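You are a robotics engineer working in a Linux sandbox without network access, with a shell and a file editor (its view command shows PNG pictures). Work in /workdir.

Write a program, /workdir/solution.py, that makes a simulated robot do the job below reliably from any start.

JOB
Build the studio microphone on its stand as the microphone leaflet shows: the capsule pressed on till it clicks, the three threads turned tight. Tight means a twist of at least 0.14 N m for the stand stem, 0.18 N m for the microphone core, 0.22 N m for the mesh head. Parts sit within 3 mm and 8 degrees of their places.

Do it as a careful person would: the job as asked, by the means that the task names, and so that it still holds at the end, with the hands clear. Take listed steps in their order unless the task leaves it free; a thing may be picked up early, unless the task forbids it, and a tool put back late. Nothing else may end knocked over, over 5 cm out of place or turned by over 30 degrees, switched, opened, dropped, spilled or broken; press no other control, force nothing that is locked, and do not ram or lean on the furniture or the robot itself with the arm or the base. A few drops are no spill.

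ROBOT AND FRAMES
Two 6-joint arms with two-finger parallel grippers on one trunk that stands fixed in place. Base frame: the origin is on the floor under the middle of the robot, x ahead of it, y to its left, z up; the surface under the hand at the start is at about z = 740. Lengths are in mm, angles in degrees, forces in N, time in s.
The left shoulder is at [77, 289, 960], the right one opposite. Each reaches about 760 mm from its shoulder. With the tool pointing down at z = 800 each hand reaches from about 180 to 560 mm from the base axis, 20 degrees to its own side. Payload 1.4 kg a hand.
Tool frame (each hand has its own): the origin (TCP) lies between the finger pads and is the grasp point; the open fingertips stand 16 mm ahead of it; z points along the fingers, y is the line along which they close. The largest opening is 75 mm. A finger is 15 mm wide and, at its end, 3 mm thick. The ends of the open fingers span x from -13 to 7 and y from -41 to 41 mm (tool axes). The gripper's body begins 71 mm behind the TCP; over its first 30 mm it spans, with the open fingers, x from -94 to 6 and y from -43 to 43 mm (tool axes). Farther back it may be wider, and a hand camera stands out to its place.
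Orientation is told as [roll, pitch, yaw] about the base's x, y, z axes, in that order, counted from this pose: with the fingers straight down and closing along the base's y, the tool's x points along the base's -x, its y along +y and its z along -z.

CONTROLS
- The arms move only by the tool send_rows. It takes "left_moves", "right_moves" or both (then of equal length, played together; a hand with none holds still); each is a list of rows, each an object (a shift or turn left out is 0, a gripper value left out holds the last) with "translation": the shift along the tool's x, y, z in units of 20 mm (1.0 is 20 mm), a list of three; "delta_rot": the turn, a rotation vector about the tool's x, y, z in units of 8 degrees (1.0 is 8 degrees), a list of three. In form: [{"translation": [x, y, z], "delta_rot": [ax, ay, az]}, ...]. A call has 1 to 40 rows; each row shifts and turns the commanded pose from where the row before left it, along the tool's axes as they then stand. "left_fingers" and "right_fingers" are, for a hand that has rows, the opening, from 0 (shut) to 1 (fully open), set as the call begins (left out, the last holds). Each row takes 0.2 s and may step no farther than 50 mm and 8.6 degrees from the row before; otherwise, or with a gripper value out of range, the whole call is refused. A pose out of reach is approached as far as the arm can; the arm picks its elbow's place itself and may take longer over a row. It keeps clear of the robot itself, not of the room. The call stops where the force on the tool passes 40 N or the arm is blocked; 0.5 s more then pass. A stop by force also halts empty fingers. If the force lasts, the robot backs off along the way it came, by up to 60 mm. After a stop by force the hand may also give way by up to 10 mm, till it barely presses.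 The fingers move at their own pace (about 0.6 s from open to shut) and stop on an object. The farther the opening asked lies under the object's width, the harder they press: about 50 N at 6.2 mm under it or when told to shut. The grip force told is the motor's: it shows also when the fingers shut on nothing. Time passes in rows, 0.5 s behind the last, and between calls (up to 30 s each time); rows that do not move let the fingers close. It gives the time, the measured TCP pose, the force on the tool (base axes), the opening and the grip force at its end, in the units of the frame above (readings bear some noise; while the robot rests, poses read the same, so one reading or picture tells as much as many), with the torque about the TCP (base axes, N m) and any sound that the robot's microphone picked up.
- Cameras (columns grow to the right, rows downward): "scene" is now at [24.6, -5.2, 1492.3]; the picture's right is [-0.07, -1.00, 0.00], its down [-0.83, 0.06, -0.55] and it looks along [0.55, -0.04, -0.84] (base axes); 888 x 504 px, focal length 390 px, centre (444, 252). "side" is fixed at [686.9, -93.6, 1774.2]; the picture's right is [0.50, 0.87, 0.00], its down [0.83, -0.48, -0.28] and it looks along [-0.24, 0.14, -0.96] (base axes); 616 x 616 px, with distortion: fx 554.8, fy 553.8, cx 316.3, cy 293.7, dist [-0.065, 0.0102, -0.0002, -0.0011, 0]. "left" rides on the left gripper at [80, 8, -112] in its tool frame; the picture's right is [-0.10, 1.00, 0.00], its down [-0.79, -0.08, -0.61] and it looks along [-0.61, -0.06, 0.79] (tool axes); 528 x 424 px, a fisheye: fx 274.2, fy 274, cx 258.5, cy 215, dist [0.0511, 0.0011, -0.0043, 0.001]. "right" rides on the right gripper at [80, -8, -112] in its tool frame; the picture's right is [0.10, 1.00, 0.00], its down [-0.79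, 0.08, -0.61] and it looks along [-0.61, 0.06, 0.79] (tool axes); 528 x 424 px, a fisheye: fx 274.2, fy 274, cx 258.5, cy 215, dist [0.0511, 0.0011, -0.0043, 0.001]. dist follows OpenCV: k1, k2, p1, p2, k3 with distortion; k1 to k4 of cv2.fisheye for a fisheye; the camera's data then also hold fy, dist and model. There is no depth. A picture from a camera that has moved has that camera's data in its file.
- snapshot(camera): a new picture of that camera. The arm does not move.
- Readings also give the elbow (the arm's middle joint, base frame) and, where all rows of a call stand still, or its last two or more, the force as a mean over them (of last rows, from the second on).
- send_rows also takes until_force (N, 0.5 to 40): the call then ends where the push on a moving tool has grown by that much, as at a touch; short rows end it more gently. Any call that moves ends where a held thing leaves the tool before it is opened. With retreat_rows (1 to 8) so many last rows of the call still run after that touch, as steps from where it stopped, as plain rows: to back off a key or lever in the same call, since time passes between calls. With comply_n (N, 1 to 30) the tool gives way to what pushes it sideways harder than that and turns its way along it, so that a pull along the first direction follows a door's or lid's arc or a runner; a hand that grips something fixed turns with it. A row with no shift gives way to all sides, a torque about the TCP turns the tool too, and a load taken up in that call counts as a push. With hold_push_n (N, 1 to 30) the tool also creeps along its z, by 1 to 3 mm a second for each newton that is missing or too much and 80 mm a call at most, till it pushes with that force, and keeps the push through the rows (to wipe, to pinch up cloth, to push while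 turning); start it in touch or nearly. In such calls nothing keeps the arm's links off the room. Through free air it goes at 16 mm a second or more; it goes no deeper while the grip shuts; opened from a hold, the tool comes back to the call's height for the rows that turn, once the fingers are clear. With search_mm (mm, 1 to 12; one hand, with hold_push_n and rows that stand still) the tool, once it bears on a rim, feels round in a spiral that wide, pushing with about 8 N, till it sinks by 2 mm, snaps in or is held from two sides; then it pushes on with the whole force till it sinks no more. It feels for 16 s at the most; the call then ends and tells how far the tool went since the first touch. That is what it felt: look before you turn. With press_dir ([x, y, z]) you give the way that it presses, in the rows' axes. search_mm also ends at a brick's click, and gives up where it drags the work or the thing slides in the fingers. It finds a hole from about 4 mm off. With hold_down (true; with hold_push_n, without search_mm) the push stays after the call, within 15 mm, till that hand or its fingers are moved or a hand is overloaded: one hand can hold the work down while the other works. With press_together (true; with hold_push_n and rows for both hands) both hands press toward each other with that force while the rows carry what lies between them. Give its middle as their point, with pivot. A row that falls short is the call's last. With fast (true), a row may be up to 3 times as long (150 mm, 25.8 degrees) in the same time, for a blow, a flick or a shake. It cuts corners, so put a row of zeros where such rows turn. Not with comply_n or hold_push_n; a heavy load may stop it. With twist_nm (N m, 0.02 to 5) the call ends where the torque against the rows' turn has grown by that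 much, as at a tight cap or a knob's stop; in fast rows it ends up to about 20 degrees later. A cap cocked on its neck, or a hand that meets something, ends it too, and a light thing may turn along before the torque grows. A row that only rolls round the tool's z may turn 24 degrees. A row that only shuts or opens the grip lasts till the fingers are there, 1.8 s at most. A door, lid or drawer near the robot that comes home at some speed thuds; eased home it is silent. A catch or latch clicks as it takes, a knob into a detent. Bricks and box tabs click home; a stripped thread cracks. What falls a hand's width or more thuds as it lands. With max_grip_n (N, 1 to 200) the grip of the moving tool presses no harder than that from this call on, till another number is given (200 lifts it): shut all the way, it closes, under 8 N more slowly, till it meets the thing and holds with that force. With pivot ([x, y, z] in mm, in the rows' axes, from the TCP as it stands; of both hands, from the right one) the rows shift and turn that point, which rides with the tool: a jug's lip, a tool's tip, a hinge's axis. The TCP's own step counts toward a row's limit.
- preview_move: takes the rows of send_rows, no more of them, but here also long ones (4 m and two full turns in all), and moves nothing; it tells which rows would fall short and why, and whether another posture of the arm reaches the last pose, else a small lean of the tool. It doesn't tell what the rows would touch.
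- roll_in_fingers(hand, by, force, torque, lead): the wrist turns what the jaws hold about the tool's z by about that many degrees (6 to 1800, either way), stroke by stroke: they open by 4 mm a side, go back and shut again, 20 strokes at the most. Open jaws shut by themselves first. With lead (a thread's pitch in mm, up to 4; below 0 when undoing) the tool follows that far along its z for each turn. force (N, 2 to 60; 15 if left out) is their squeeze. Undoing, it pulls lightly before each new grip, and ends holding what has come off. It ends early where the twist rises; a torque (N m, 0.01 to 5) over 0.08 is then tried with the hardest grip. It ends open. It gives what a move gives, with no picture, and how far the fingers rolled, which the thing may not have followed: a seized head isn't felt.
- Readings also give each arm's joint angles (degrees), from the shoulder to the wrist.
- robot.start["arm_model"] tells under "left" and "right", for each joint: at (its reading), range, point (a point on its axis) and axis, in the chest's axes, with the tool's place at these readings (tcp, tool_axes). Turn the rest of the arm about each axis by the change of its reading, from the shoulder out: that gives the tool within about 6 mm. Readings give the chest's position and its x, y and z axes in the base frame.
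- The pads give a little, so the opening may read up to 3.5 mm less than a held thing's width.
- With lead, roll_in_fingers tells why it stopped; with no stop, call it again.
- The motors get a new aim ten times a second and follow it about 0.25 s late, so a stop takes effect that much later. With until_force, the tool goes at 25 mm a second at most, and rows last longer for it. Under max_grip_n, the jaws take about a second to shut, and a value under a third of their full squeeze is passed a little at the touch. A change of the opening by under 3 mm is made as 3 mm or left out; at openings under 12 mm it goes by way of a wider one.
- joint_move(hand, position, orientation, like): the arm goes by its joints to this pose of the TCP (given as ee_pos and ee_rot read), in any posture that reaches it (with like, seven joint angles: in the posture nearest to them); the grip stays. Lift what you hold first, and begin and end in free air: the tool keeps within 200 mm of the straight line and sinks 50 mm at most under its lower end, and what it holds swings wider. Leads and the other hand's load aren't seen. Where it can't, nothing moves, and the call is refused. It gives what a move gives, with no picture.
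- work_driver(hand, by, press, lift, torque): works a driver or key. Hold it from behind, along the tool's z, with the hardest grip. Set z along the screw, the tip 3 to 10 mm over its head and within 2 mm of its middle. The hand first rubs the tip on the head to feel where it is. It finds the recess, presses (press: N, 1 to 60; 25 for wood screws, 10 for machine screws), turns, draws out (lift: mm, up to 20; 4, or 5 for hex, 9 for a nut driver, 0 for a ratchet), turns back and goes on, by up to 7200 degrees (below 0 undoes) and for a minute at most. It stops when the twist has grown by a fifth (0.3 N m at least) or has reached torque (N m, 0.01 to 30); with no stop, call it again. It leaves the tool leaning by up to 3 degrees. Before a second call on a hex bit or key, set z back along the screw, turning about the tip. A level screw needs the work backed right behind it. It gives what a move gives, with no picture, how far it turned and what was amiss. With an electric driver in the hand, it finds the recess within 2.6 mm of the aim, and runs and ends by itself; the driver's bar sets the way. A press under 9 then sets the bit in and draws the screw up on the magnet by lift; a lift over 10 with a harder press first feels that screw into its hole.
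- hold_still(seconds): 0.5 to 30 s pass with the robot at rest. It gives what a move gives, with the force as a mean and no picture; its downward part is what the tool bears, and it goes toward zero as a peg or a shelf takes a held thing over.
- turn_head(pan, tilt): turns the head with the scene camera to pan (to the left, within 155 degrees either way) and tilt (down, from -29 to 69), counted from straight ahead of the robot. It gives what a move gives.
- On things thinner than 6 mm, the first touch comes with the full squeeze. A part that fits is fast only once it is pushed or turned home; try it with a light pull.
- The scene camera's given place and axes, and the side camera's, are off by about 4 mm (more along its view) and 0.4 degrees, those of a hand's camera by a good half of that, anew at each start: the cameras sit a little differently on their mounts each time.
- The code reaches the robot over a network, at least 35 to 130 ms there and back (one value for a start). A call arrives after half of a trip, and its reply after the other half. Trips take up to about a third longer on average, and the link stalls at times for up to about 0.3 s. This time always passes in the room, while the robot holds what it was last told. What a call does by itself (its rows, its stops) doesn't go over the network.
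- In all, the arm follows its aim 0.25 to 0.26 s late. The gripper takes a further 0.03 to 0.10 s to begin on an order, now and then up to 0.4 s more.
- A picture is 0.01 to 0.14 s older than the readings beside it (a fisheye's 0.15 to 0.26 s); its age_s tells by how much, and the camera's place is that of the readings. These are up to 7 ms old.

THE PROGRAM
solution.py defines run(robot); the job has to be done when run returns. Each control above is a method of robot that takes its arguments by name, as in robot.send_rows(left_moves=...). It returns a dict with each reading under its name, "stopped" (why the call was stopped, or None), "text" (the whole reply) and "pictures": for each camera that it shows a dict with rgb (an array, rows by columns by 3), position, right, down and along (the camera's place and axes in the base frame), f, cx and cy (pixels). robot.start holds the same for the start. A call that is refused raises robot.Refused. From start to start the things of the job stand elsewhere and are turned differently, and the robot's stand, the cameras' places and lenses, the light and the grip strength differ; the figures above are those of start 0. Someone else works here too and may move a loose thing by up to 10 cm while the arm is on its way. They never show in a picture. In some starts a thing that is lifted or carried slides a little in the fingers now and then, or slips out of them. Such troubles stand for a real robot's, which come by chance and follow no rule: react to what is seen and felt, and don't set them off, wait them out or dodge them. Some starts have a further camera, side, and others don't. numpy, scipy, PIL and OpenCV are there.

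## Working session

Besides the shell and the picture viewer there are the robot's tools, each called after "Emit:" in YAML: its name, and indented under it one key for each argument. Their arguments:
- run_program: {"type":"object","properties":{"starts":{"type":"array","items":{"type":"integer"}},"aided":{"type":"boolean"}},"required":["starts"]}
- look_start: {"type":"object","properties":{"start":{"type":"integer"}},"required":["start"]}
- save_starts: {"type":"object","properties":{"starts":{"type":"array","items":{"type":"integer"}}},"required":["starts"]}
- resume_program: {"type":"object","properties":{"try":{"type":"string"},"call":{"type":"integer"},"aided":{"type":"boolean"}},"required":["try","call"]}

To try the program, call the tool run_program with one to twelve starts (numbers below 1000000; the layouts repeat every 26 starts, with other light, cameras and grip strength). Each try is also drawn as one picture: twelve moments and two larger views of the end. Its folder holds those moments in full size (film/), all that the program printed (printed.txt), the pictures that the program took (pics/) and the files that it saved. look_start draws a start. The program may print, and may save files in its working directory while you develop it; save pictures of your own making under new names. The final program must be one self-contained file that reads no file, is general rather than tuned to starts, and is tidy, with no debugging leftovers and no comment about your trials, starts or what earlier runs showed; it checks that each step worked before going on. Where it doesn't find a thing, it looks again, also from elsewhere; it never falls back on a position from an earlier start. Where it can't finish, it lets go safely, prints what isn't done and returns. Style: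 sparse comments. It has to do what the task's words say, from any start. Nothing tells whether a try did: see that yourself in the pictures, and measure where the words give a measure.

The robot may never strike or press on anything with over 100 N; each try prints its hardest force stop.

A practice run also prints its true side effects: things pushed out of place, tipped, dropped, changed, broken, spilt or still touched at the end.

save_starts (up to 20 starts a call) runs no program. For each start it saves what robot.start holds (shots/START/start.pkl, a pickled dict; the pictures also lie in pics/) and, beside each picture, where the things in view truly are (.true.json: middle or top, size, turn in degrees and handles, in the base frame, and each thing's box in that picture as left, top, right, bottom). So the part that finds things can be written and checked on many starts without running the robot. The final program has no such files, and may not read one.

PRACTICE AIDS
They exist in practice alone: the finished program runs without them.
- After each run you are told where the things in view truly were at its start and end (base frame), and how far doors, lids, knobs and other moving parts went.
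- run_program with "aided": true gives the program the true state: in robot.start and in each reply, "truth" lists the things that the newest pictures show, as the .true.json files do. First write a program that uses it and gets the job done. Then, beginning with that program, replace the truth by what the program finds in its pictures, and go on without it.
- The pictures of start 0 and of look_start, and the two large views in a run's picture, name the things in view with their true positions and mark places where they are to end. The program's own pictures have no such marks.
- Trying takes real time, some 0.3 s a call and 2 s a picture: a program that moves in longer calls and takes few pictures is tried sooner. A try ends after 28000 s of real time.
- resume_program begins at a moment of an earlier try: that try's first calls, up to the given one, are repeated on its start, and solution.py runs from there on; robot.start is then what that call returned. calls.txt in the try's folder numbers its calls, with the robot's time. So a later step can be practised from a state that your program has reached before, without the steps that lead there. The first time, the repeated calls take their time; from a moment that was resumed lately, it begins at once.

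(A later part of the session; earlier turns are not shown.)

```bash
cd /workdir; cat src/37_sight.py
```

```text
# ---------------------------------------------------------------- finding parts

# Where parts may lie, in the board's frame.
AREA_LOW, AREA_HIGH = np.array([-190.0, -340]), np.array([300.0, 600])
PLAIN_EDGE = 0.25
# Scores from which a find counts at all, and from which it needs no second view.
FAINT, CLEAR = 45, 130
Find = namedtuple("Find", "part pose score edges colour seen")


def hidden(points, eye, solids):
    """Which points the solids hide from the eye."""
    steps = np.r_[1, 2.5, 5, 8, np.arange(12, 60, 6), np.arange(60, 300, 8)]
    rays = points[:, None] + np.minimum(steps, norm(eye - points)[:, None])[..., None] * unit(eye - points)[:, None]
    return clearance(rays, np.zeros(len(steps)), [solid._replace(pad=0) for solid in solids], 0.0) < -0.3


def colours_of(view):
    """Each pixel's colour in the terms of LOOKS."""
    log = view.log - view.white
    raw = np.log(view.rgb.mean(-1) + 14)
    grain = cv2.medianBlur(cv2.GaussianBlur(np.abs(raw - cv2.medianBlur(raw, 5)), (0, 0), 1.2), 3)
    return np.dstack([log[..., 0] - log[..., 1], log[..., 2] - log[..., 1], log.mean(-1),
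                      np.log(grain + 0.02) - np.log(np.median(grain) + 0.02)])


def weigh_looks(view, board, solids, expected=()):
    """Notes in the view, for each pixel and look, how much likelier its colour is with that look than on the ground.

    The solids give no evidence; the expected ones do, but don't count as ground.
    """
    colours, uv = colours_of(view), view.pixel_grid()
    width, count = np.array([0.035, 0.05, 0.2, 0.4]), np.array([64, 48, 18, 7])
    cells = np.clip((colours - [-0.5, -1.5, -2.2, -0.6]) / width, 0, count - 1).astype(int)
    cells = np.ravel_multi_index(tuple(np.moveaxis(cells, -1, 0)), count)
    top, low, high = (carry(inverse(board), view.ground(uv, z))[..., :2] for z in (BOARD_Z, TABLE_Z, BOARD_Z + STAND_HEIGHT))
    far = norm(low - carry(inverse(board), [view.eye])[0, :2]) ** 2 + (view.eye[2] - TABLE_Z) ** 2
    blur = 1 + norm(view.eye - board[:3, 3]) / view.focal[0]
    stand = np.minimum(norm(top - STAND[:2]), norm(high - STAND[:2])) < STAND_RADIUS + blur
    green = (np.abs(top) < BOARD_HALF - blur).all(-1)
    rim = ~green & ((np.abs(top) < BOARD_HALF + blur).all(-1) | (np.abs(low) < BOARD_HALF + blur).all(-1))
    table = ~green & ~rim & ((low > AREA_LOW) & (low < AREA_HIGH)).all(-1)
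    known = view.covered.copy()
    for solid in solids:
        if len(solid.half) == 3 or solid.half[0] < STAND_RADIUS:
            view.shade(known, corners(solid), 1)
    free, ground, rest = view.inside(uv, 1) & (known == 0), np.zeros(cells.shape), ~(green | rim | table)
    for solid in expected:
        view.shade(known, corners(solid), 2)
    far[rest], bare = 1, free & (known == 0)
    for zone, reach in ((green & ~stand, ~table), (table, ~green), (rim, 0.4 * rim), (stand, 4.0 * stand), (rest, rest)):
        tally = np.bincount(cells[zone & bare], far[zone & bare], count.prod()) / (far[zone & bare].sum() + 1)
        density = gaussian_filter(tally.reshape(count), 0.7, truncate=3).ravel() / width.prod()
        ground = np.maximum(ground, reach * density[cells])
    own = np.stack([(0.375 / np.array(spread) / (1 + ((colours - mean) / spread) ** 2 / 4) ** 2.5).prod(-1)
                    for mean, spread in LOOKS.values()], -1)
    odds = np.log(0.12 + 0.88 * own / (0.2 * ground + 0.1 * own.max(-1) + 0.003)[..., None])
    view.odds = np.float32(odds * free[..., None])


def edge_match(edges, uv, along):
    """How well the picture's edges run along these directions at the pixels uv."""
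    x, y = np.moveaxis(unit(along), -1, 0)
    found = sample(edges, uv)
    return found[..., 0] * (y * y - x * x) - found[..., 1] * 2 * x * y


def colour_match(view, uv, looks):
    columns, rows = np.moveaxis(np.clip(uv + 0.5, 0, np.array(view.green.shape[::-1]) - 1).astype(int), -1, 0)
    return view.odds[rows, columns, looks]


def colour_weight(view, point):
    """What a square mm of colour counts against a mm of edge; edges blur first with distance."""
    return 0.005 + 0.022 * norm(point - view.eye) / view.focal[0]


def showing(part, eye, spacing):
    """Outline points, their pieces and lengths, then skin points, their looks and areas, that show to the eye."""
    points, pieces = part.outline(eye, spacing)
    free = ~hidden(points, eye, part.solids(pose()))
    skin, normals, looks = part.skin
    areas = dot(normals, unit(eye - skin))
    bare = (areas > 0) & ~hidden(skin, eye, part.solids(pose()))
    return ((points[free], pieces[free], norm(np.cross(pieces, unit(eye - points)))[free]),
            (skin[bare], looks[bare], areas[bare]))


class Likeness:
    """How well poses of a part near T suit a view."""

    def __init__(self, view, part, T, solids, focus=None):
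        self.view, self.balance = view, colour_weight(view, part.middle(T))
        spacing = max(1.5, 2.5 * norm(part.middle(T) - view.eye) / view.focal[0], part.radius / 10)
        outline, skin = showing(part, carry(inverse(T), [view.eye])[0], spacing)
        whole = outline[2].sum()
        (self.points, pieces, self.lengths), (self.skin, self.looks, self.areas) = (
            [values[view.inside(view.pixels(world), 3) & ~hidden(world, view.eye, solids)] for values in group]
            for group in (outline, skin) for world in [carry(T, group[0])])
        self.seen, world = self.lengths.sum() / whole, carry(T, self.points)
        self.along = view.pixels(world + 0.1 * rotate(T, pieces)) - view.pixels(world)
        if focus is not None:
            self.lengths = self.lengths / (1 + (norm(world - focus) / 40) ** 2)

    def edges(self, poses):
        return edge_match(self.view.edges, self.view.pixels(carry(poses, self.points)), self.along) @ self.lengths

    def colour(self, poses):
        return colour_match(self.view, self.view.pixels(carry(poses, self.skin)), self.looks) @ self.areas

    def __call__(self, poses):
        return self.edges(poses) - PLAIN_EDGE * self.lengths.sum() + self.balance * self.colour(poses)


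def climb(score_near, place, x, spread, rounds=9, count=120):
    """Finds the best pose by drawing ever closer samples round x. place turns parameters into poses."""
    draw, shape = np.random.default_rng(0), np.diag(np.square(spread, dtype=float))
    for k in range(rounds):
        if k % 3 == 0:
            score = score_near(place(x[None])[0])
        trials = np.vstack([x, draw.multivariate_normal(x, shape, count)])
        best = trials[np.argsort(-score(place(trials)))[:count // 8]]
        weights = np.linspace(1, 0.1, len(best)) ** 2
        shape = 0.25 * shape + 0.75 * np.einsum("n,ni,nj->ij", weights, best - x, best - x) / weights.sum()
        x = weights @ best / weights.sum()
    return place(x[None])[0]


def judge(views, part, T, solids):
    terms = [Likeness(view, part, T, solids) for view in views]
    score, edges, colour, length, area = np.sum(
        [[term(T), term.edges(T), term.colour(T), term.lengths.sum(), term.areas.sum()] for term in terms], 0)
    return Find(part, T, score, edges / (length + 1), colour / (area + 1), max(term.seen for term in terms))


def fit_resting(views, part, T, board, solids, reach, rounds=9, count=96):
    """The part's resting pose near T that suits the views best."""
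    def score_near(T):
        terms = [Likeness(view, part, T, solids) for view in views]
        return lambda poses: sum(term(poses) for term in terms)

    middle, axis = part.middle(T), T[:3, 2]
    leaning = abs(relief(carry(inverse(board), middle[None])[0, :2])[0]) < part.size
    upright = abs(axis[2]) > 0.6
    if upright and not leaning:
        axis, turns = Z * np.sign(axis[2]), [0, 0]
    elif upright:
        turns = [2.5 * reach, 2.5 * reach]
    else:
        turns = [2 * reach, 2.5 * reach if leaning else 1.5]
    pivots = np.array([X, Y] if upright else [Z, unit(np.cross(Z, axis))])

    def place(x):
        return part.rest(part.around(middle + x[:, :2] @ [X, Y], rotate(turn(x[:, 2:] @ pivots), axis)), board)

    return judge(views, part, climb(score_near, place, np.zeros(4), [reach, reach] + turns, rounds, count), solids)


def fit_free(views, part, T, side, solids, spread, far):
    """The pose near T that suits the views best.

    Its six parameters are shifts along and turns about side, the line across that, and the part's axis.
    spread is how much each of them is in doubt, and far holds other values of them that are worth a try.
    """
    axis = T[:3, 2]
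    across = unit(np.cross(axis, side))
    frame = pose(np.c_[np.cross(across, axis), across, axis], part.middle(T))

    def place(x):
        return frame @ pose(turn(x[:, 3:]), x[:, :3]) @ inverse(frame) @ T

    def score_near(near):
        def score(poses):
            x = step_between(pose(), inverse(frame) @ poses @ inverse(T) @ frame)
            return sum(term(poses) for term in terms) - 2 * np.log1p((x / (spread + 1e-3)) ** 2).sum(-1)

        terms = [Likeness(view, part, near, solids) for view in views]
        return score

    starts, merit = [np.zeros(6)], score_near(T)(place(far))
    for _ in range(3):
        starts.append(far[merit.argmax()])
        merit[norm((far - starts[-1]) / [3, 3, 3, 8, 8, 8]) < 1] = -np.inf
    poses = [climb(score_near, place, x, np.minimum(spread, [1.2, 1.2, 1.2, 3, 3, 3])) for x in starts]
    return judge(views, part, max(poses, key=lambda found: score_near(found)(found)), solids)


def anchor(view, parts, solids, focus, reach=4):
    """Shifts the camera across its sight till the view suits the parts' edges near focus. Gives the shift."""
    steps = combinations(*[np.linspace(-reach, reach, 41)] * 2) @ axis_pose(focus, focus - view.eye)[:3, :2].T
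    score = -2 * np.log1p(dot(steps, steps) / 2)
    for part in parts:
        others = [solid for other in parts if other is not part for solid in other.solids()]
        score = score + Likeness(view, part, part.pose, solids + others, focus).edges(shift(-steps) @ part.pose)
    view.T = shift(steps[score.argmax()]) @ view.T
    return steps[score.argmax()]


@cache
def sketches(part):
    """Evenly spread samples of what shows of a round part, and their weight, for each 10 degrees off its axis."""
    def thin(group, count):
        sums = np.cumsum(group[2])
        keep = np.searchsorted(sums, (np.arange(count) + 0.5) / count * sums[-1])
        return group[0][keep] - part.height / 2 * Z, group[1][keep], sums[-1] / count

    views = [showing(part, 300 * about(Y, angle)[:, 2] + part.height / 2 * Z, 1.5) for angle in np.arange(0.1, 181, 10)]
    columns = map(np.array, zip(*[thin(outline, 40) + thin(skin, 16) for outline, skin in views]))
    return [np.float32(values) if values.dtype == float else values for values in columns]


def rough_scores(view, edges, part, middles, axes):
    """A quick likeness for many places of a round part's middle, each with its axis."""
    sight, uv = view.eye - middles, view.pixels(middles)
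    aside = unit(np.cross(axes, sight) + 1e-6)
    frames = np.stack([np.cross(aside, axes), aside, axes], 1)
    spans = np.float32(np.dstack([view.pixels(middles[:, None] + frames) - uv[:, None],
                                  frames @ (sight / dot(sight, sight)[:, None])[..., None]]))
    rows = np.round(angle_between(axes, unit(sight)) / 10).astype(int)
    points, pieces, length, skin, looks, area = (values[rows] for values in sketches(part))
    points, skin = (np.float32(uv[:, None]) + q[..., :2] / (1 - q[..., 2:]) for q in (points @ spans, skin @ spans))
    lines, colours = edge_match(edges, points, pieces @ spans[..., :2]), colour_match(view, skin, looks)
    return (1.6 * lines - PLAIN_EDGE).sum(1) * length + colour_weight(view, middles) * colours.sum(1) * area


def likely_spots(view, part, board, solids, within):
    """The spots (x, y in the board's frame) where the view shows most of the part's colours and most edges."""
    spots = combinations(*[np.arange(a, b, 4) for a, b in zip(AREA_LOW, AREA_HIGH)])
    centres = carry(board, np.c_[spots, level(spots) + min(part.radius, part.height / 2)])
    near = norm(centres - part.middle()) < within if within else norm(centres - view.eye) < view.range
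    at = np.flatnonzero(near & view.inside(view.pixels(centres)))
    at = at[clearance(centres[at, None], np.zeros(1), solids) > 2]
    own = view.odds[..., np.unique(part.skin[2])].max(-1) + 2 * np.minimum(norm(view.edges), 1)
    out = np.vstack([np.zeros(3), heading(np.arange(0, 360, 45.0)) * 0.8 * part.radius])
    merit = sample(cv2.GaussianBlur(own, (0, 0), 1.5), view.pixels(centres[at, None] + out)).mean(1)
    return spots[at[np.argsort(-merit)[:1500]]]


def ways_to_lie(part, spots):
    """Middles and axes, in the board's frame, of the part at these spots: level, or tipped over the board's edge."""
    ways = heading(np.arange(0, 180 if part.either_way else 360, 10.0 if part.height > 70 else 15.0))
    axes = np.vstack([Z, -Z] * part.round + [ways] * int(part.height > part.radius))
    spots, axes = np.repeat(spots, len(axes), 0), np.tile(axes, (len(spots), 1))
    beyond, out, above, below = relief(spots)
    extent = np.where(axes[:, 2] == 0, np.abs(dot(axes, out)) * part.height / 2, part.radius)
    tips = (beyond > -4) & (beyond < extent)
    angle = np.degrees(np.arcsin((above - below) / np.maximum(beyond + extent, 18)))
    axes = np.vstack([axes, rotate(turn(np.cross(Z, out[tips]) * angle[tips, None]), axes[tips])])
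    floor = np.r_[np.where(beyond < 0, above, below), below[tips]]
    return np.c_[np.vstack([spots, spots[tips]]), floor - part.lowest(part.around(np.zeros(3), axes))], axes


def propose(view, part, board, solids, within):
    """Rough poses at which the view suits the part."""
    spots, found = likely_spots(view, part, board, solids, within), []
    if not len(spots):
        return found
    middles, axes = ways_to_lie(part, spots)
    middles, axes = carry(board, middles), axes @ board[:3, :3].T
    edges = cv2.GaussianBlur(view.edges, (0, 0), 1.3 * view.focal[0] / np.percentile(norm(middles - view.eye), 20))
    scores = np.concatenate([rough_scores(view, edges, part, middles[k:k + 4000], axes[k:k + 4000])
                             for k in range(0, len(axes), 4000)])
    while len(found) < (10 if part.height > part.radius else 4) and scores.max() > 0:
        middle, axis = middles[scores.argmax()], axes[scores.argmax()]
        near = norm(middles - middle) < part.size / 2 + 4
        scores[near] *= np.where(axes[near] @ axis > 0.85, 0, 0.85)
        along = part.around(middle + np.outer(np.arange(-16, 17, 2), unit(view.eye - middle)), axis)
        found.append(along[np.abs(part.rest(along, board) - along)[:, 2, 3].argmin()])
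    return found


def clashes(part, T, solids):
    inner = part.middle(T) + np.vstack(np.multiply.outer([0.75, 0.3], carry(T, part.hull) - part.middle(T)))
    return clearance(inner[None], np.zeros(1), [solid._replace(pad=0) for solid in solids])[0] < -1


def candidates(view, part, board, solids, within=None):
    """The few poses of the part that suit the view best: anywhere, or within this distance of its believed place."""
    def fit(starts, *effort):
        finds = [fit_resting([view], part, T, board, solids, *effort) for T in starts]
        return sorted((find for find in finds if not clashes(part, find.pose, solids)), key=lambda find: -find.score)

    starts = propose(view, part, board, solids, within) + [part.pose] * bool(within)
    starts = [find.pose for find in fit(starts, 2.5, 3, 96)[:5]]
    if starts and not part.either_way:
        body = max(part.bands, key=lambda band: band.high - band.low)
        starts.append(starts[0] @ swing((body.low + body.high) / 2 * Z, X, 180))
    return fit(starts, 1.3, 6, 64)


def blanked(view, solids):
    """A copy of the view in which these solids give no evidence."""
    view, taken = copy(view), np.zeros_like(view.covered)
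    for solid in solids:
        view.shade(taken, corners(solid), 2)
    view.odds, view.edges = (np.where(taken[..., None], 0, values) for values in (view.odds, view.edges))
    return view


def search(view, parts, board, solids):
    """Where the parts show in the view. Each place goes to the part that explains it best."""
    pending, chosen = {part: candidates(view, part, board, solids) for part in parts}, []
    while any(pending.values()):
        best = max((finds[0] for finds in pending.values() if finds), key=lambda find: find.score)
        part = best.part
        if best.score < FAINT:
            break
        if judge([view], part, best.pose, solids).score < 0.75 * best.score or clashes(part, best.pose, solids):
            pending[part] = candidates(view, part, board, solids)
        else:
            chosen.append(pending.pop(part)[0])
            view, solids = blanked(view, part.solids(best.pose)), solids + part.solids(best.pose)
    return chosen


class Layout:
    """What is known of the board and the things on it, and the pictures taken since anything was moved."""

    def __init__(self, board):
        self.board, self.views = board, []
        self.base, *self.parts = make_parts()
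        self.shield = self.parts[-1]
        self.base.pose, self.base.fitted, self.base.doubt = board @ shift(STAND), True, 1.5
        self.holder = board @ shift(HOLDER + X)
        self.shield.pose, self.shield.doubt = self.holder, 2

    def in_holder(self, part):
        return part is self.shield and part.pose is not None and part.pose[2, 2] > 0.95

    def loose(self):
        return [part for part in self.parts if not (part.fitted or part.held or self.in_holder(part))]

    def stack(self):
        return [part for part in [self.base] + self.parts if part.fitted]

    def seat(self, part, height=0.0):
        return self.base.pose @ part.seat @ shift(height * Z)

    def move_stack(self, motion):
        for part in self.stack():
            part.pose = motion @ part.pose

    def solids(self, *without):
        """The fixtures and all parts but the given ones."""
        parts = [part for part in [self.base] + self.parts if part.pose is not None and part not in without]
        return fixtures(self.board) + [solid for part in parts for solid in part.solids(pad=part.doubt)]

    def note(self, view, expected=()):
        weigh_looks(view, self.board, self.solids(*self.loose()) + view.screens, expected)
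        self.views = self.views[:1] + self.views[1:][-7:] + [view]

    def fit_in_holder(self, view, solids):
        cocked = combinations([-8, 0, 8], [0], [0, 8], [0], [-5, 0, 5], [0])
        return fit_free([view], self.shield, self.holder, X, solids, np.array([2, 2, 2, 1, 2, 1]), cocked)

    def survey(self, view):
        """Places all loose parts by one picture from the head."""
        self.views = []
        self.note(view)
        if self.shield in self.loose() and self.fit_in_holder(view, []).score > CLEAR:
            self.shield.pose, self.shield.doubt = self.holder, 2
        for find in search(view, self.loose(), self.board, self.solids(*self.loose()) + view.screens):
            if find.score > CLEAR:
                find.part.pose, find.part.doubt = find.pose, 4

    def showing(self, part, T, count):
        """The nearest views that show the part at T."""
        views = [view for view in self.views if norm(part.middle(T) - view.eye) < view.range
                 and Likeness(view, part, T, self.solids(part)).seen > 0.5]
        return views[:1] + sorted(views[1:], key=lambda view: norm(part.middle(T) - view.eye))[:count - 1]

    def refit(self, part, T, reach):
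        views, solids = self.showing(part, T, 4), self.solids(part)
        find = fit_resting(views, part, T, self.board, solids, reach, 6, 64) if views else None
        return find if find and not clashes(part, find.pose, solids) else Find(part, T, 0, 0, 0, 0)

    def seek(self, part, shunned):
        """Places the part where the views agree on it best, away from the shunned solids."""
        others = [solid for other in self.loose() if other is not part and other.pose is not None for solid in other.solids()]
        views, solids = self.views, self.solids(part) + shunned
        self.views = [blanked(view, others) for view in views]
        finds = [self.refit(part, find.pose, 2) for view in self.views
                 for find in candidates(view, part, self.board, solids + view.screens)[:3]]
        self.views, best = views, max(finds, key=lambda find: find.score, default=None)
        part.pose, part.doubt = best.pose if best and best.score > FAINT else None, 4

    def confirm(self, part, view):
        """Refines the part's pose and its neighbours' by a close view. False where the part isn't there."""
        self.note(view, part.solids())
        solids = self.solids(part) + view.screens
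        if self.in_holder(part):
            return self.fit_in_holder(view, solids).edges > 0.45
        finds = candidates(view, part, self.board, solids, 25)
        if not finds:
            return False
        best = max((self.refit(part, T, 1.3) for T in [part.pose] + [find.pose for find in finds[:3]]),
                   key=lambda find: find.score)
        here = fit_resting([view], part, best.pose, self.board, solids, 0.8, 3, 64)
        if not best.score or here.score < 0.5 * finds[0].score:
            best = here = finds[0]
        if here.edges < 0.45 or here.colour < -1.1:
            return False
        turned = part.either_way and dot(best.pose[:3, 2], part.pose[:3, 2]) < 0
        part.pose, part.doubt = part.flipped(best.pose) if turned else best.pose, 0
        for other in self.loose():
            if other is not part and other.pose is not None and norm(other.middle() - part.middle()) < 150:
                find = self.refit(other, other.pose, 2)
                other.pose, other.doubt = find.pose, 1 if find.edges > 0.5 else 4
        return True
```

```bash
cd /workdir; cat src/40_arm.py
```

```text
# ---------------------------------------------------------------- arms

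PARK = {"left": [280, 450, 1000], "right": [280, -450, 1000]}
STIFFNESS = np.radians([80, 80, 80, 10, 10, 10])
FRICTION = np.array([0.15, 0.34, 0.22, 0.17, 0.17, 0.17])
# Past this angle of the elbow, the joints' friction reads as a large force on the tool.
STRETCHED = -57
LEVERS = np.array([8.0, 8, 7, 4, 3, 2])
SHAKE = np.outer(np.r_[0, 10:-1:-1] / 10 * (-1) ** np.arange(12), [0.45, 1.0, -0.7, 0.5, -0.45, 0.45])
FINGER_RIDGE = np.array([[5.8, 3.5, 12], [5.8, 4.2, 7.5], [5.8, 5.3, 0.7], [5.8, 7.7, -12.2], [5.8, 9.5, -17.4],
                         [5.8, 13.7, -27], [5.8, 17.2, -35.8], [5.8, 21.9, -47]])
FINGER_BACK = np.array([[-3, 0.3, 15.2], [-8.1, 0.3, 13.2], [-13.5, 0.3, 7.3], [-21.7, 0.45, -1.6], [-28.7, 0.9, -11],
                        [-36.3, 1.4, -19.9]])
CAMERA_PLACE = np.array([79.5, 7.8, -111.9])
CAMERA_AXES = np.array([[-0.0976, -0.7872, -0.609], [0.9952, -0.0771, -0.0598], [0.0001, -0.6119, 0.791]])


def finger_outline(opening):
    edges = []
    for sign in (1, -1):
        for line, outward in ((FINGER_RIDGE, sign * Y), (FINGER_BACK, Z - 3 * sign * Y)):
            points, tangents = polyline((line + [0, opening / 2, 0]) * [1, sign, 1], 3)
            edges.append((points, tangents, np.tile(unit(outward), (len(points), 1)), np.zeros(len(points), bool)))
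    return joined(edges)


class Calibration:
    """How the hand and its camera truly lie for given readings, as a Kalman filter fed by pictures."""

    OFFSET, ROOT, SAG, MOUNT, LOCAL = slice(0, 6), slice(6, 9), slice(9, 13), slice(13, 19), slice(19, 25)
    SPREAD = np.r_[1, 1, 1, 1.8, 1.8, 2, 7, 7, 5, 0.05, 0.1, 0.3, 0.3, 2.2, 2.2, 2.2, 0.3, 0.3, 0.3,
                   1.0, 1.0, 1.3, 0.25, 0.25, 0.3]
    PLAY = 0.12

    def __init__(self, chain, side):
        self.chain = chain
        self.x = np.zeros(len(self.SPREAD))
        self.x[self.SAG] = 0.02, 0.1, 0.1, 0
        self.P = np.diag(self.SPREAD ** 2)
        self.slack = 0.0
        mirror = np.array([1, 1 if side == "left" else -1, 1])
        axes = mirror[:, None] * CAMERA_AXES * [mirror[1], 1, 1]
        self.nominal_mount = pose(Rotation.from_matrix(axes).as_matrix(), CAMERA_PLACE * mirror)

    def _bend(self, q, x):
        bend = x[..., self.OFFSET].copy() + 0 * q
        bend[..., 0] -= self.slack
        bend[..., 1:5] += x[..., self.SAG] * self.chain.gravity(q)
        return bend

    def tool(self, q, x=None):
        x = self.x if x is None else x
        return nudge(shift(x[..., self.ROOT]) @ self.chain.tool(q + self._bend(q, x)), x[..., self.LOCAL])

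    def joints(self, T):
        """The readings at which the tool truly has the poses T."""
        true = self.chain.joints(shift(-self.x[self.ROOT]) @ nudge(T, -self.x[self.LOCAL]))
        return true - self._bend(np.nan_to_num(true) - self.x[self.OFFSET], self.x)

    def mount(self, x=None):
        return nudge(self.nominal_mount, (self.x if x is None else x)[..., self.MOUNT])

    def displace(self, step):
        self.x[self.LOCAL][:3] += step

    def moved(self, change):
        self.slack = np.clip(self.slack + change[0], -self.PLAY, self.PLAY)
        keep = np.ones(len(self.x))
        keep[self.LOCAL] = np.exp(-norm(change) / 40 - 0.02)
        self.x *= keep
        self.P = self.P * np.outer(keep, keep) + np.diag((1 - keep ** 2) * self.SPREAD ** 2)

    def _learn(self, view, camera, locate, least, loose=()):
        view.T = camera(self.x)
        J = step_between(view.T, camera(self.x + 0.01 * np.eye(len(self.x)))).T / 0.01
        before = np.diag(np.r_[np.zeros(6), loose] ** 2)
        before[:6, :6] = J @ self.P @ J.T
        step, after, matched, is_loose = locate(before)
        good = matched.sum() >= least and step @ np.linalg.solve(before, step) < 40
        if good:
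            gain = self.P @ J.T @ np.linalg.inv(before[:6, :6])
            self.x = self.x + gain @ step[:6]
            self.P = self.P - gain @ (before - after)[:6, :6] @ gain.T
        view.T = camera(self.x)
        return (step[6:], np.sqrt(np.trace(after[6:, 6:])), (matched & is_loose).sum()) if good else None

    def learn_mount(self, view, opening):
        return self._learn(view, self.mount, lambda spread: view.locate(
            lambda: finger_outline(opening), -view.bright, -np.inf, spread), 45)

    def learn_place(self, view, q, board, base, doubt):
        """Learns from the board's edges. Gives the base's shift, the doubt left and its edges matched, or None."""
        return self._learn(view, lambda x: self.tool(q, x) @ self.mount(x),
                           lambda spread: locate_on_board(view, board, base, spread), 30, [doubt, doubt])


class Arm:
    """One arm with its hand. Poses handed in and out are true ones; the calibration stands between."""

    def __init__(self, robot, side, pair):
        self.robot, self.side, self.pair = robot, side, pair
        self.chain = Chain(robot.start, side)
        self.model = Calibration(self.chain, side)
        self.q, self.drag = None, np.zeros(6)
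        self.shut, self.part, self.grip = False, None, None
        self.read(robot.start)
        self.command, self.home = self.q.copy(), self.chain.joints(pose(TOOL_DOWN, PARK[side]))

    def read(self, reply):
        side = self.side
        R = Rotation.from_euler("xyz", reply[side + "_ee_rot"], degrees=True).as_matrix() @ TOOL_DOWN
        q = self.chain.joints(pose(R, reply[side + "_ee_pos"]))
        if self.q is not None:
            self.model.moved(q - self.q)
        self.q, self.reply, self.opening = q, reply, reply[side + "_gripper_width"]

    @property
    def pose(self):
        return self.model.tool(self.q)

    @property
    def held_pose(self):
        return self.pose @ self.grip.H

    def run(self, commands, opening=None, **options):
        """Plays joint commands, one a row, or more where a step would be too long."""
        q = np.vstack([self.command, commands])
        if np.isnan(q).any():
            raise Trouble("a pose is out of reach")
        steps = step_between(self.chain.tool(q[:-1]), self.chain.tool(q[1:]))
        counts = 1 + np.maximum(norm(steps[:, :3]) / 47, norm(steps[:, 3:]) / 8.2).astype(int)
        commands = np.vstack([np.linspace(a, b, n + 1)[1:] for a, b, n in zip(q, q[1:], counts)])
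        if opening is not None:
            options[self.side + "_fingers"] = float(np.clip(opening / 75, 0, 1))
        for first in range(0, len(commands), 40):
            chunk = np.vstack([self.command, commands[first:first + 40]])
            poses = self.chain.tool(chunk)
            steps = inverse(poses[:-1]) @ poses[1:]
            rows = [{"translation": (D[:3, 3] / 20).tolist(), "delta_rot": (turn_vector(D[:3, :3]) / 8).tolist()}
                    for D in steps]
            self.read(self.robot.send_rows(**{self.side + "_moves": rows}, **options))
            self.command = chunk[-1]
            for change in np.diff(chunk, axis=0):
                self.drag = np.clip(self.drag + change, -FRICTION, FRICTION)
            if self.reply["stopped"] or any(key.startswith(self.side + " hand out of reach") for key in self.reply):
                self.halt()
            if self.part is not None and not self.spans(self.grip.width):
                raise Trouble("the %s slipped in the fingers" % self.part.name)

    def halt(self):
        """After a stop either hand may have backed off, and is commanded to where it has got to."""
        last = self.reply
        rest = self.robot.hold_still(seconds=1.5)
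        for arm in self.pair:
            arm.read(rest)
            arm.command = arm.q.copy()
        self.reply = last
        raise Trouble("a move of the %s hand fell short (%s)" % (self.side, last["stopped"] or "out of reach"))

    def spans(self, width):
        return max(width - 5.5, 1.5) < self.opening < width + 2.5

    def parked(self):
        return np.abs(self.q - self.home).max() < 3

    def go_home(self):
        """Goes to the parking place by the joints; the robot's command is then known exactly."""
        self.read(self.robot.joint_move(hand=self.side, position=PARK[self.side], orientation=[0, 0, 0]))
        self.command = self.home.copy()

    def follow(self, waypoints, speed=1.0):
        """Moves through joint waypoints, easing in and out and lingering at corners."""
        q = np.vstack([self.command, waypoints])
        if np.isnan(q).any():
            raise Trouble("a pose is out of reach")
        q = np.vstack([np.linspace(a, b, int(np.abs(b - a).max()) + 2) for a, b in zip(q, q[1:])])
        poses = self.chain.tool(q)
        steps = step_between(poses[:-1], poses[1:])
        cost = np.max([norm(steps[:, :3]) / 38, norm(steps[:, 3:]) / 7.5, np.abs(np.diff(q, axis=0)).max(1) / 9], 0)
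        if len(q) > 3:
            ways = unit(np.diff(q, axis=0) * LEVERS)
            cost[1:-1] += (cost[1:-1] < 1e-9) * (1 - dot(ways[:-2], ways[2:])) * speed * (norm(q[-1] - q[0]) > 5)
        time = np.r_[0, np.cumsum(cost / speed + 1e-9)]
        n = int(np.ceil(time[-1] + min(2, 2 * time[-1])))
        pace = np.minimum(1, np.minimum(np.arange(1, n + 1), np.arange(n, 0, -1)) / 2.9)
        at = np.cumsum(pace) / pace.sum() * time[-1]
        rows = np.array([np.interp(at, time, joint) for joint in q.T]).T
        self.run(np.vstack([rows, rows[-1], rows[-1]]))

    def line(self, target, speed=1.0):
        self.follow(self.model.joints(straight(self.pose, target)), speed)

    def glide(self, waypoints, speed=0.4):
        """Follows a short way with the lead that the joints' friction calls for."""
        self.follow(waypoints + np.clip(waypoints - self.q, -FRICTION, FRICTION), speed)

    def settle(self, target, within=0.6, rounds=3, tip=np.eye(4)):
        """Brings the tip to its target. A dying shake undoes the joints' friction and shows where the command truly is."""
        self.command = np.clip(self.command, self.q + self.drag - 0.3, self.q + self.drag + 0.3)
        for _ in range(rounds):
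            miss = step_between(self.pose @ tip, target @ tip)
            if norm(miss[:2]) < within and abs(miss[2]) < 0.7 + within and norm(miss[3:]) < 1:
                break
            self.run(self.model.joints(target) + SHAKE)
            self.drag, self.command = np.zeros(6), 0.4 * self.command + 0.6 * self.q

    def lean(self, q, force, torque=(0, 0, 0)):
        """The lead of the command with which the tool exerts this force (N) and torque (N m)."""
        return self.chain.jacobian(q).T @ np.r_[np.degrees(force) / 1000, torque] / STIFFNESS

    def effort(self):
        """The likeliest force and torque that the tool exerts, from how far the joints trail their command."""
        A = self.chain.jacobian(self.q).T * np.r_[np.degrees([1e-3] * 3), 1, 1, 1]
        usual, noise = np.diag([3, 3, 5, 0.12, 0.12, 0.6]) ** 2, np.diag(0.2 * STIFFNESS) ** 2
        trail = self.command - self.q - self.drag
        return usual @ A.T @ np.linalg.solve(A @ usual @ A.T + noise, STIFFNESS * trail)

    def fingers(self, opening):
        if abs(opening - self.opening) > 3:
            self.run([self.command] * (2 + int(abs(opening - self.opening) / 15)), opening)

    def squeeze(self, force, width):
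        self.shut = True
        self.run([self.command] * 6, 0, max_grip_n=force)
        if not self.spans(width):
            raise Trouble("a grip on %.0f mm closed to %.0f mm" % (width, self.opening))

    def take(self, part, grip):
        H = inverse(self.pose) @ part.pose
        self.squeeze(part.squeeze, grip.width)
        self.part, self.grip = part, squared(H, grip)
        part.pose, part.held = None, True

    def release(self):
        """Stops pushing, then opens the fingers a little."""
        part, self.part, self.shut = self.part, None, False
        if part is not None:
            part.held, part.released = False, self.held_pose
        opening = max(self.opening, self.grip.width if part else 0) + 2 * MARGIN + 1.5
        with suppress(Trouble):
            self.follow([self.q], 0.5)
        self.fingers(min(75, opening))

    def snapshot(self):
        return View(self.robot.snapshot(camera=self.side)["pictures"][self.side])

    def gap(self, q, solids, opening=None):
        """Clearance of the forearm and the hand at the joint angles q (n, 6): as it is, or empty and so far open."""
        balls = hand_balls(self.opening if opening is None else opening)
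        if opening is None and self.part is not None:
            balls = np.vstack([balls, np.pad(carry(self.grip.H, self.part.points), [(0, 0), (0, 1)])])
        shoulder, elbow, fourth, centre, _ = self.chain.links(q)
        T, motor = self.model.tool(q), self.chain.motor(q)
        links = np.stack([fourth, (2 * fourth + elbow) / 3, (centre + 2 * motor) / 3, motor], 1)
        upper = shoulder[:, None] + np.linspace(-0.2, 1, 7)[:, None] * (elbow - shoulder)[:, None]
        own = norm(upper - carry(T, [CAMERA_PLACE * [1, 0, 1]])).min(1) - 88
        return np.min([clearance(carry(T, balls[:, :3]), balls[:, 3], solids),
                       clearance(links, np.array([55.0, 55, 44, 44]), solids), np.where(own < 0, own, np.inf)], 0)

    def solids(self):
        """The arm as it stands, for the other one to keep clear of."""
        shoulder, elbow, fourth, centre, _ = self.chain.links(self.q)
        T, half = self.pose, self.opening / 2
        load = [] if self.part is None else self.part.solids(self.held_pose, 10)
        return [rod(shoulder, elbow, 45), rod(elbow, fourth, 50), rod(fourth, centre, 40),
                rod(centre, self.chain.motor(self.q), 35),
                box(T, [-94, -48, -200], [8, 48, -56], 10), box(T, [8, -20, -140], [105, 20, -95], 10),
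                box(T, [-65, -half - 22, -56], [7, half + 22, -20], 10),
                box(T, [-32, -half - 8, -20], [7, half + 8, 16], 10)] + load

    def _raised(self, q):
        """Postures that lift the hand from q, drawing it back or tipping it up where the arm is too short."""
        T, found = self.model.tool(q), []
        back, tip = grid(np.arange(0, 161, 20.0), np.arange(0, 41, 5.0))
        order = np.argsort(back + 3 * tip)
        steps = np.c_[-np.outer(back, heading(q[0])), -np.outer(tip, heading(q[0] + 90))][order]
        for up, drawn in ((25, 0), (50, 0), (90, 0), (150, 20), (220, 60), (40, 50), (120, 130), (260, 160)):
            options = self.model.joints(nudge(T, steps + np.r_[up * Z - drawn * heading(q[0]), 0, 0, 0]))
            found += list(options[self.chain.room(options) > 2][:1])
        return found

    def _escape(self, q, solids):
        """Postures that lead from q, step by step, to more room, and on upward from there."""
        draw, found = np.random.default_rng(0), [q]
        for _ in range(5):
            ways = found[-1] + np.linspace(0, 35, 6)[:, None, None] * unit(draw.normal(size=(120, 6))) / LEVERS
            gaps = self.gap(ways.reshape(-1, 6), solids).reshape(6, -1)
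            gain = (gaps[-1] - gaps[0]) * (gaps.min(0) >= gaps[0]) * (self.chain.room(ways[-1]) > 1)
            if gaps[0, 0] > 30 or gain.max() < 1:
                break
            found.append(ways[-1, gain.argmax()])
        return found[1:] + self._raised(found[-1]) * (len(found) > 1)

    def route(self, goal, solids):
        """Joint waypoints that lead to goal clear of the solids: the shortest way through a few drawn postures."""
        ends = np.array([self.q, goal])
        tight = self.gap(ends, solids)

        def free(q, margin):
            away = norm((q[:, None] - ends) * LEVERS)
            return self.gap(q, solids) > np.minimum(margin, (tight - 0.7 + away / 6).min(1))

        draw = np.random.default_rng(0)
        seeds = np.array([q for end in ends for q in self._raised(end) + self._escape(end, solids)] + list(ends))
        share = draw.random((500, 1))
        drawn = share * draw.choice(seeds, 500) + (1 - share) * draw.choice(seeds, 500)
        drawn += draw.normal(size=(500, 6)) * [4, 12, 10, 14, 10, 10] - [0, 8, 0, 8, 0, 0]
        drawn = drawn[self.chain.room(drawn) > 3]
        for margin in (28, 15, 5):
            nodes = np.vstack([ends, seeds[:-2][free(seeds[:-2], margin)], drawn[free(drawn, margin + 8)][:70]])
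            lengths, sound = norm((nodes[:, None] - nodes) * LEVERS) + 30, set()
            for _ in range(250):
                before = dijkstra(lengths, indices=1, return_predecessors=True)[1]
                if before[0] < 0:
                    break
                path = [0]
                while path[-1] != 1:
                    path.append(before[path[-1]])
                for a, b in set(zip(path, path[1:])) - sound:
                    if free(np.linspace(nodes[a], nodes[b], int(lengths[a, b] / 5)), margin).all():
                        sound.add((a, b))
                    else:
                        lengths[a, b] = lengths[b, a] = np.inf
                if sound.issuperset(zip(path, path[1:])):
                    return nodes[path[1:]]
        raise Trouble("the %s hand has no free way" % self.side)

    def way_out(self, T, height, solids):
        """Joint waypoints, from T on, that draw the hand clear within the plane of its pads, upward if it can."""
        closing, best, merit = T[:3, 1], None, 0
        up, home = (unit(way - dot(way, closing) * closing) for way in (Z, unit((self.chain.root - T[:3, 3]) * [1, 1, 0])))
        back = unit(-T[:3, 2] + dot(T[:3, 2], up) * up)
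        ways = [up, up + 0.3 * home, up + 0.5 * back, up + 0.7 * home, up + 1.2 * back, 1.2 * back + 0.3 * up, -1.2 * T[:3, 2]]
        share = np.linspace(0, 1, int(height / 3) + 2)[:, None]
        for tip, way in itertools.product((0, 8, -8, 18, -18), ways):
            q = self.model.joints(nudge(T, share * np.r_[height * way, tip * closing]))
            q = q[np.minimum.accumulate(self.chain.room(q)) > 0.5]
            gaps = self.gap(q, solids)
            q = q[np.minimum.accumulate(gaps) > np.minimum(gaps[:1], 6) - 1]
            score = len(q) / len(share) + (len(q) > 0 and (self.part is not None or gaps[len(q) - 1] > 10))
            score -= 0.1 * (len(q) > 0 and q[-1, 2] < min(q[0, 2] - 1, STRETCHED))
            if score > merit:
                best, merit = q, score
            if merit == 2:
                break
        if best is None:
            raise Trouble("a pose is out of reach")
        return best

    def vantage(self, point, distance, solids, screens, shun=None, rise=52):
        """Joint angles for a look at point past the screens, and its cost; across the sight from shun, if given."""
        side, up, low, far = grid(np.arange(0, 360, 15.0), np.arange(5, 81, 10.0), np.array([-10.0, 2, 14, 26]),
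                                  np.array([1, 1.25, 1.6, 2.1]))
        sight = aim(side, 90 - up)[..., 2]
        R = aim(side, 90 - up + low - 37.7)
        q = self.model.joints(pose(R, point - (distance * far)[:, None] * sight - R @ self.model.mount()[:3, 3]))
        cost = norm(q - self.q) / 150 + np.abs(up - rise) / 25 + np.abs(low - 12) / 25 + 2.5 * np.log(far)
        cost += np.maximum(0, 1 - self.chain.room(q) / 15)
        if shun is not None:
            cost += 4 * np.cos(np.radians(side - bearing(point - shun))) ** 2
        keep = np.flatnonzero(self.chain.room(q) > 4)
        keep = keep[self.gap(q[keep], solids) > 18]
        if not len(keep):
            return None, np.inf
        rays = point - (np.linspace(0.12, 1, 36) * distance * far[keep, None])[..., None] * sight[keep, None]
        free = clearance(rays, np.zeros(36), [screen._replace(pad=0) for screen in screens])
        cost = cost[keep] + np.clip(14 - free, 0, 20) / 3
        return q[keep[cost.argmin()]], cost.min()
```

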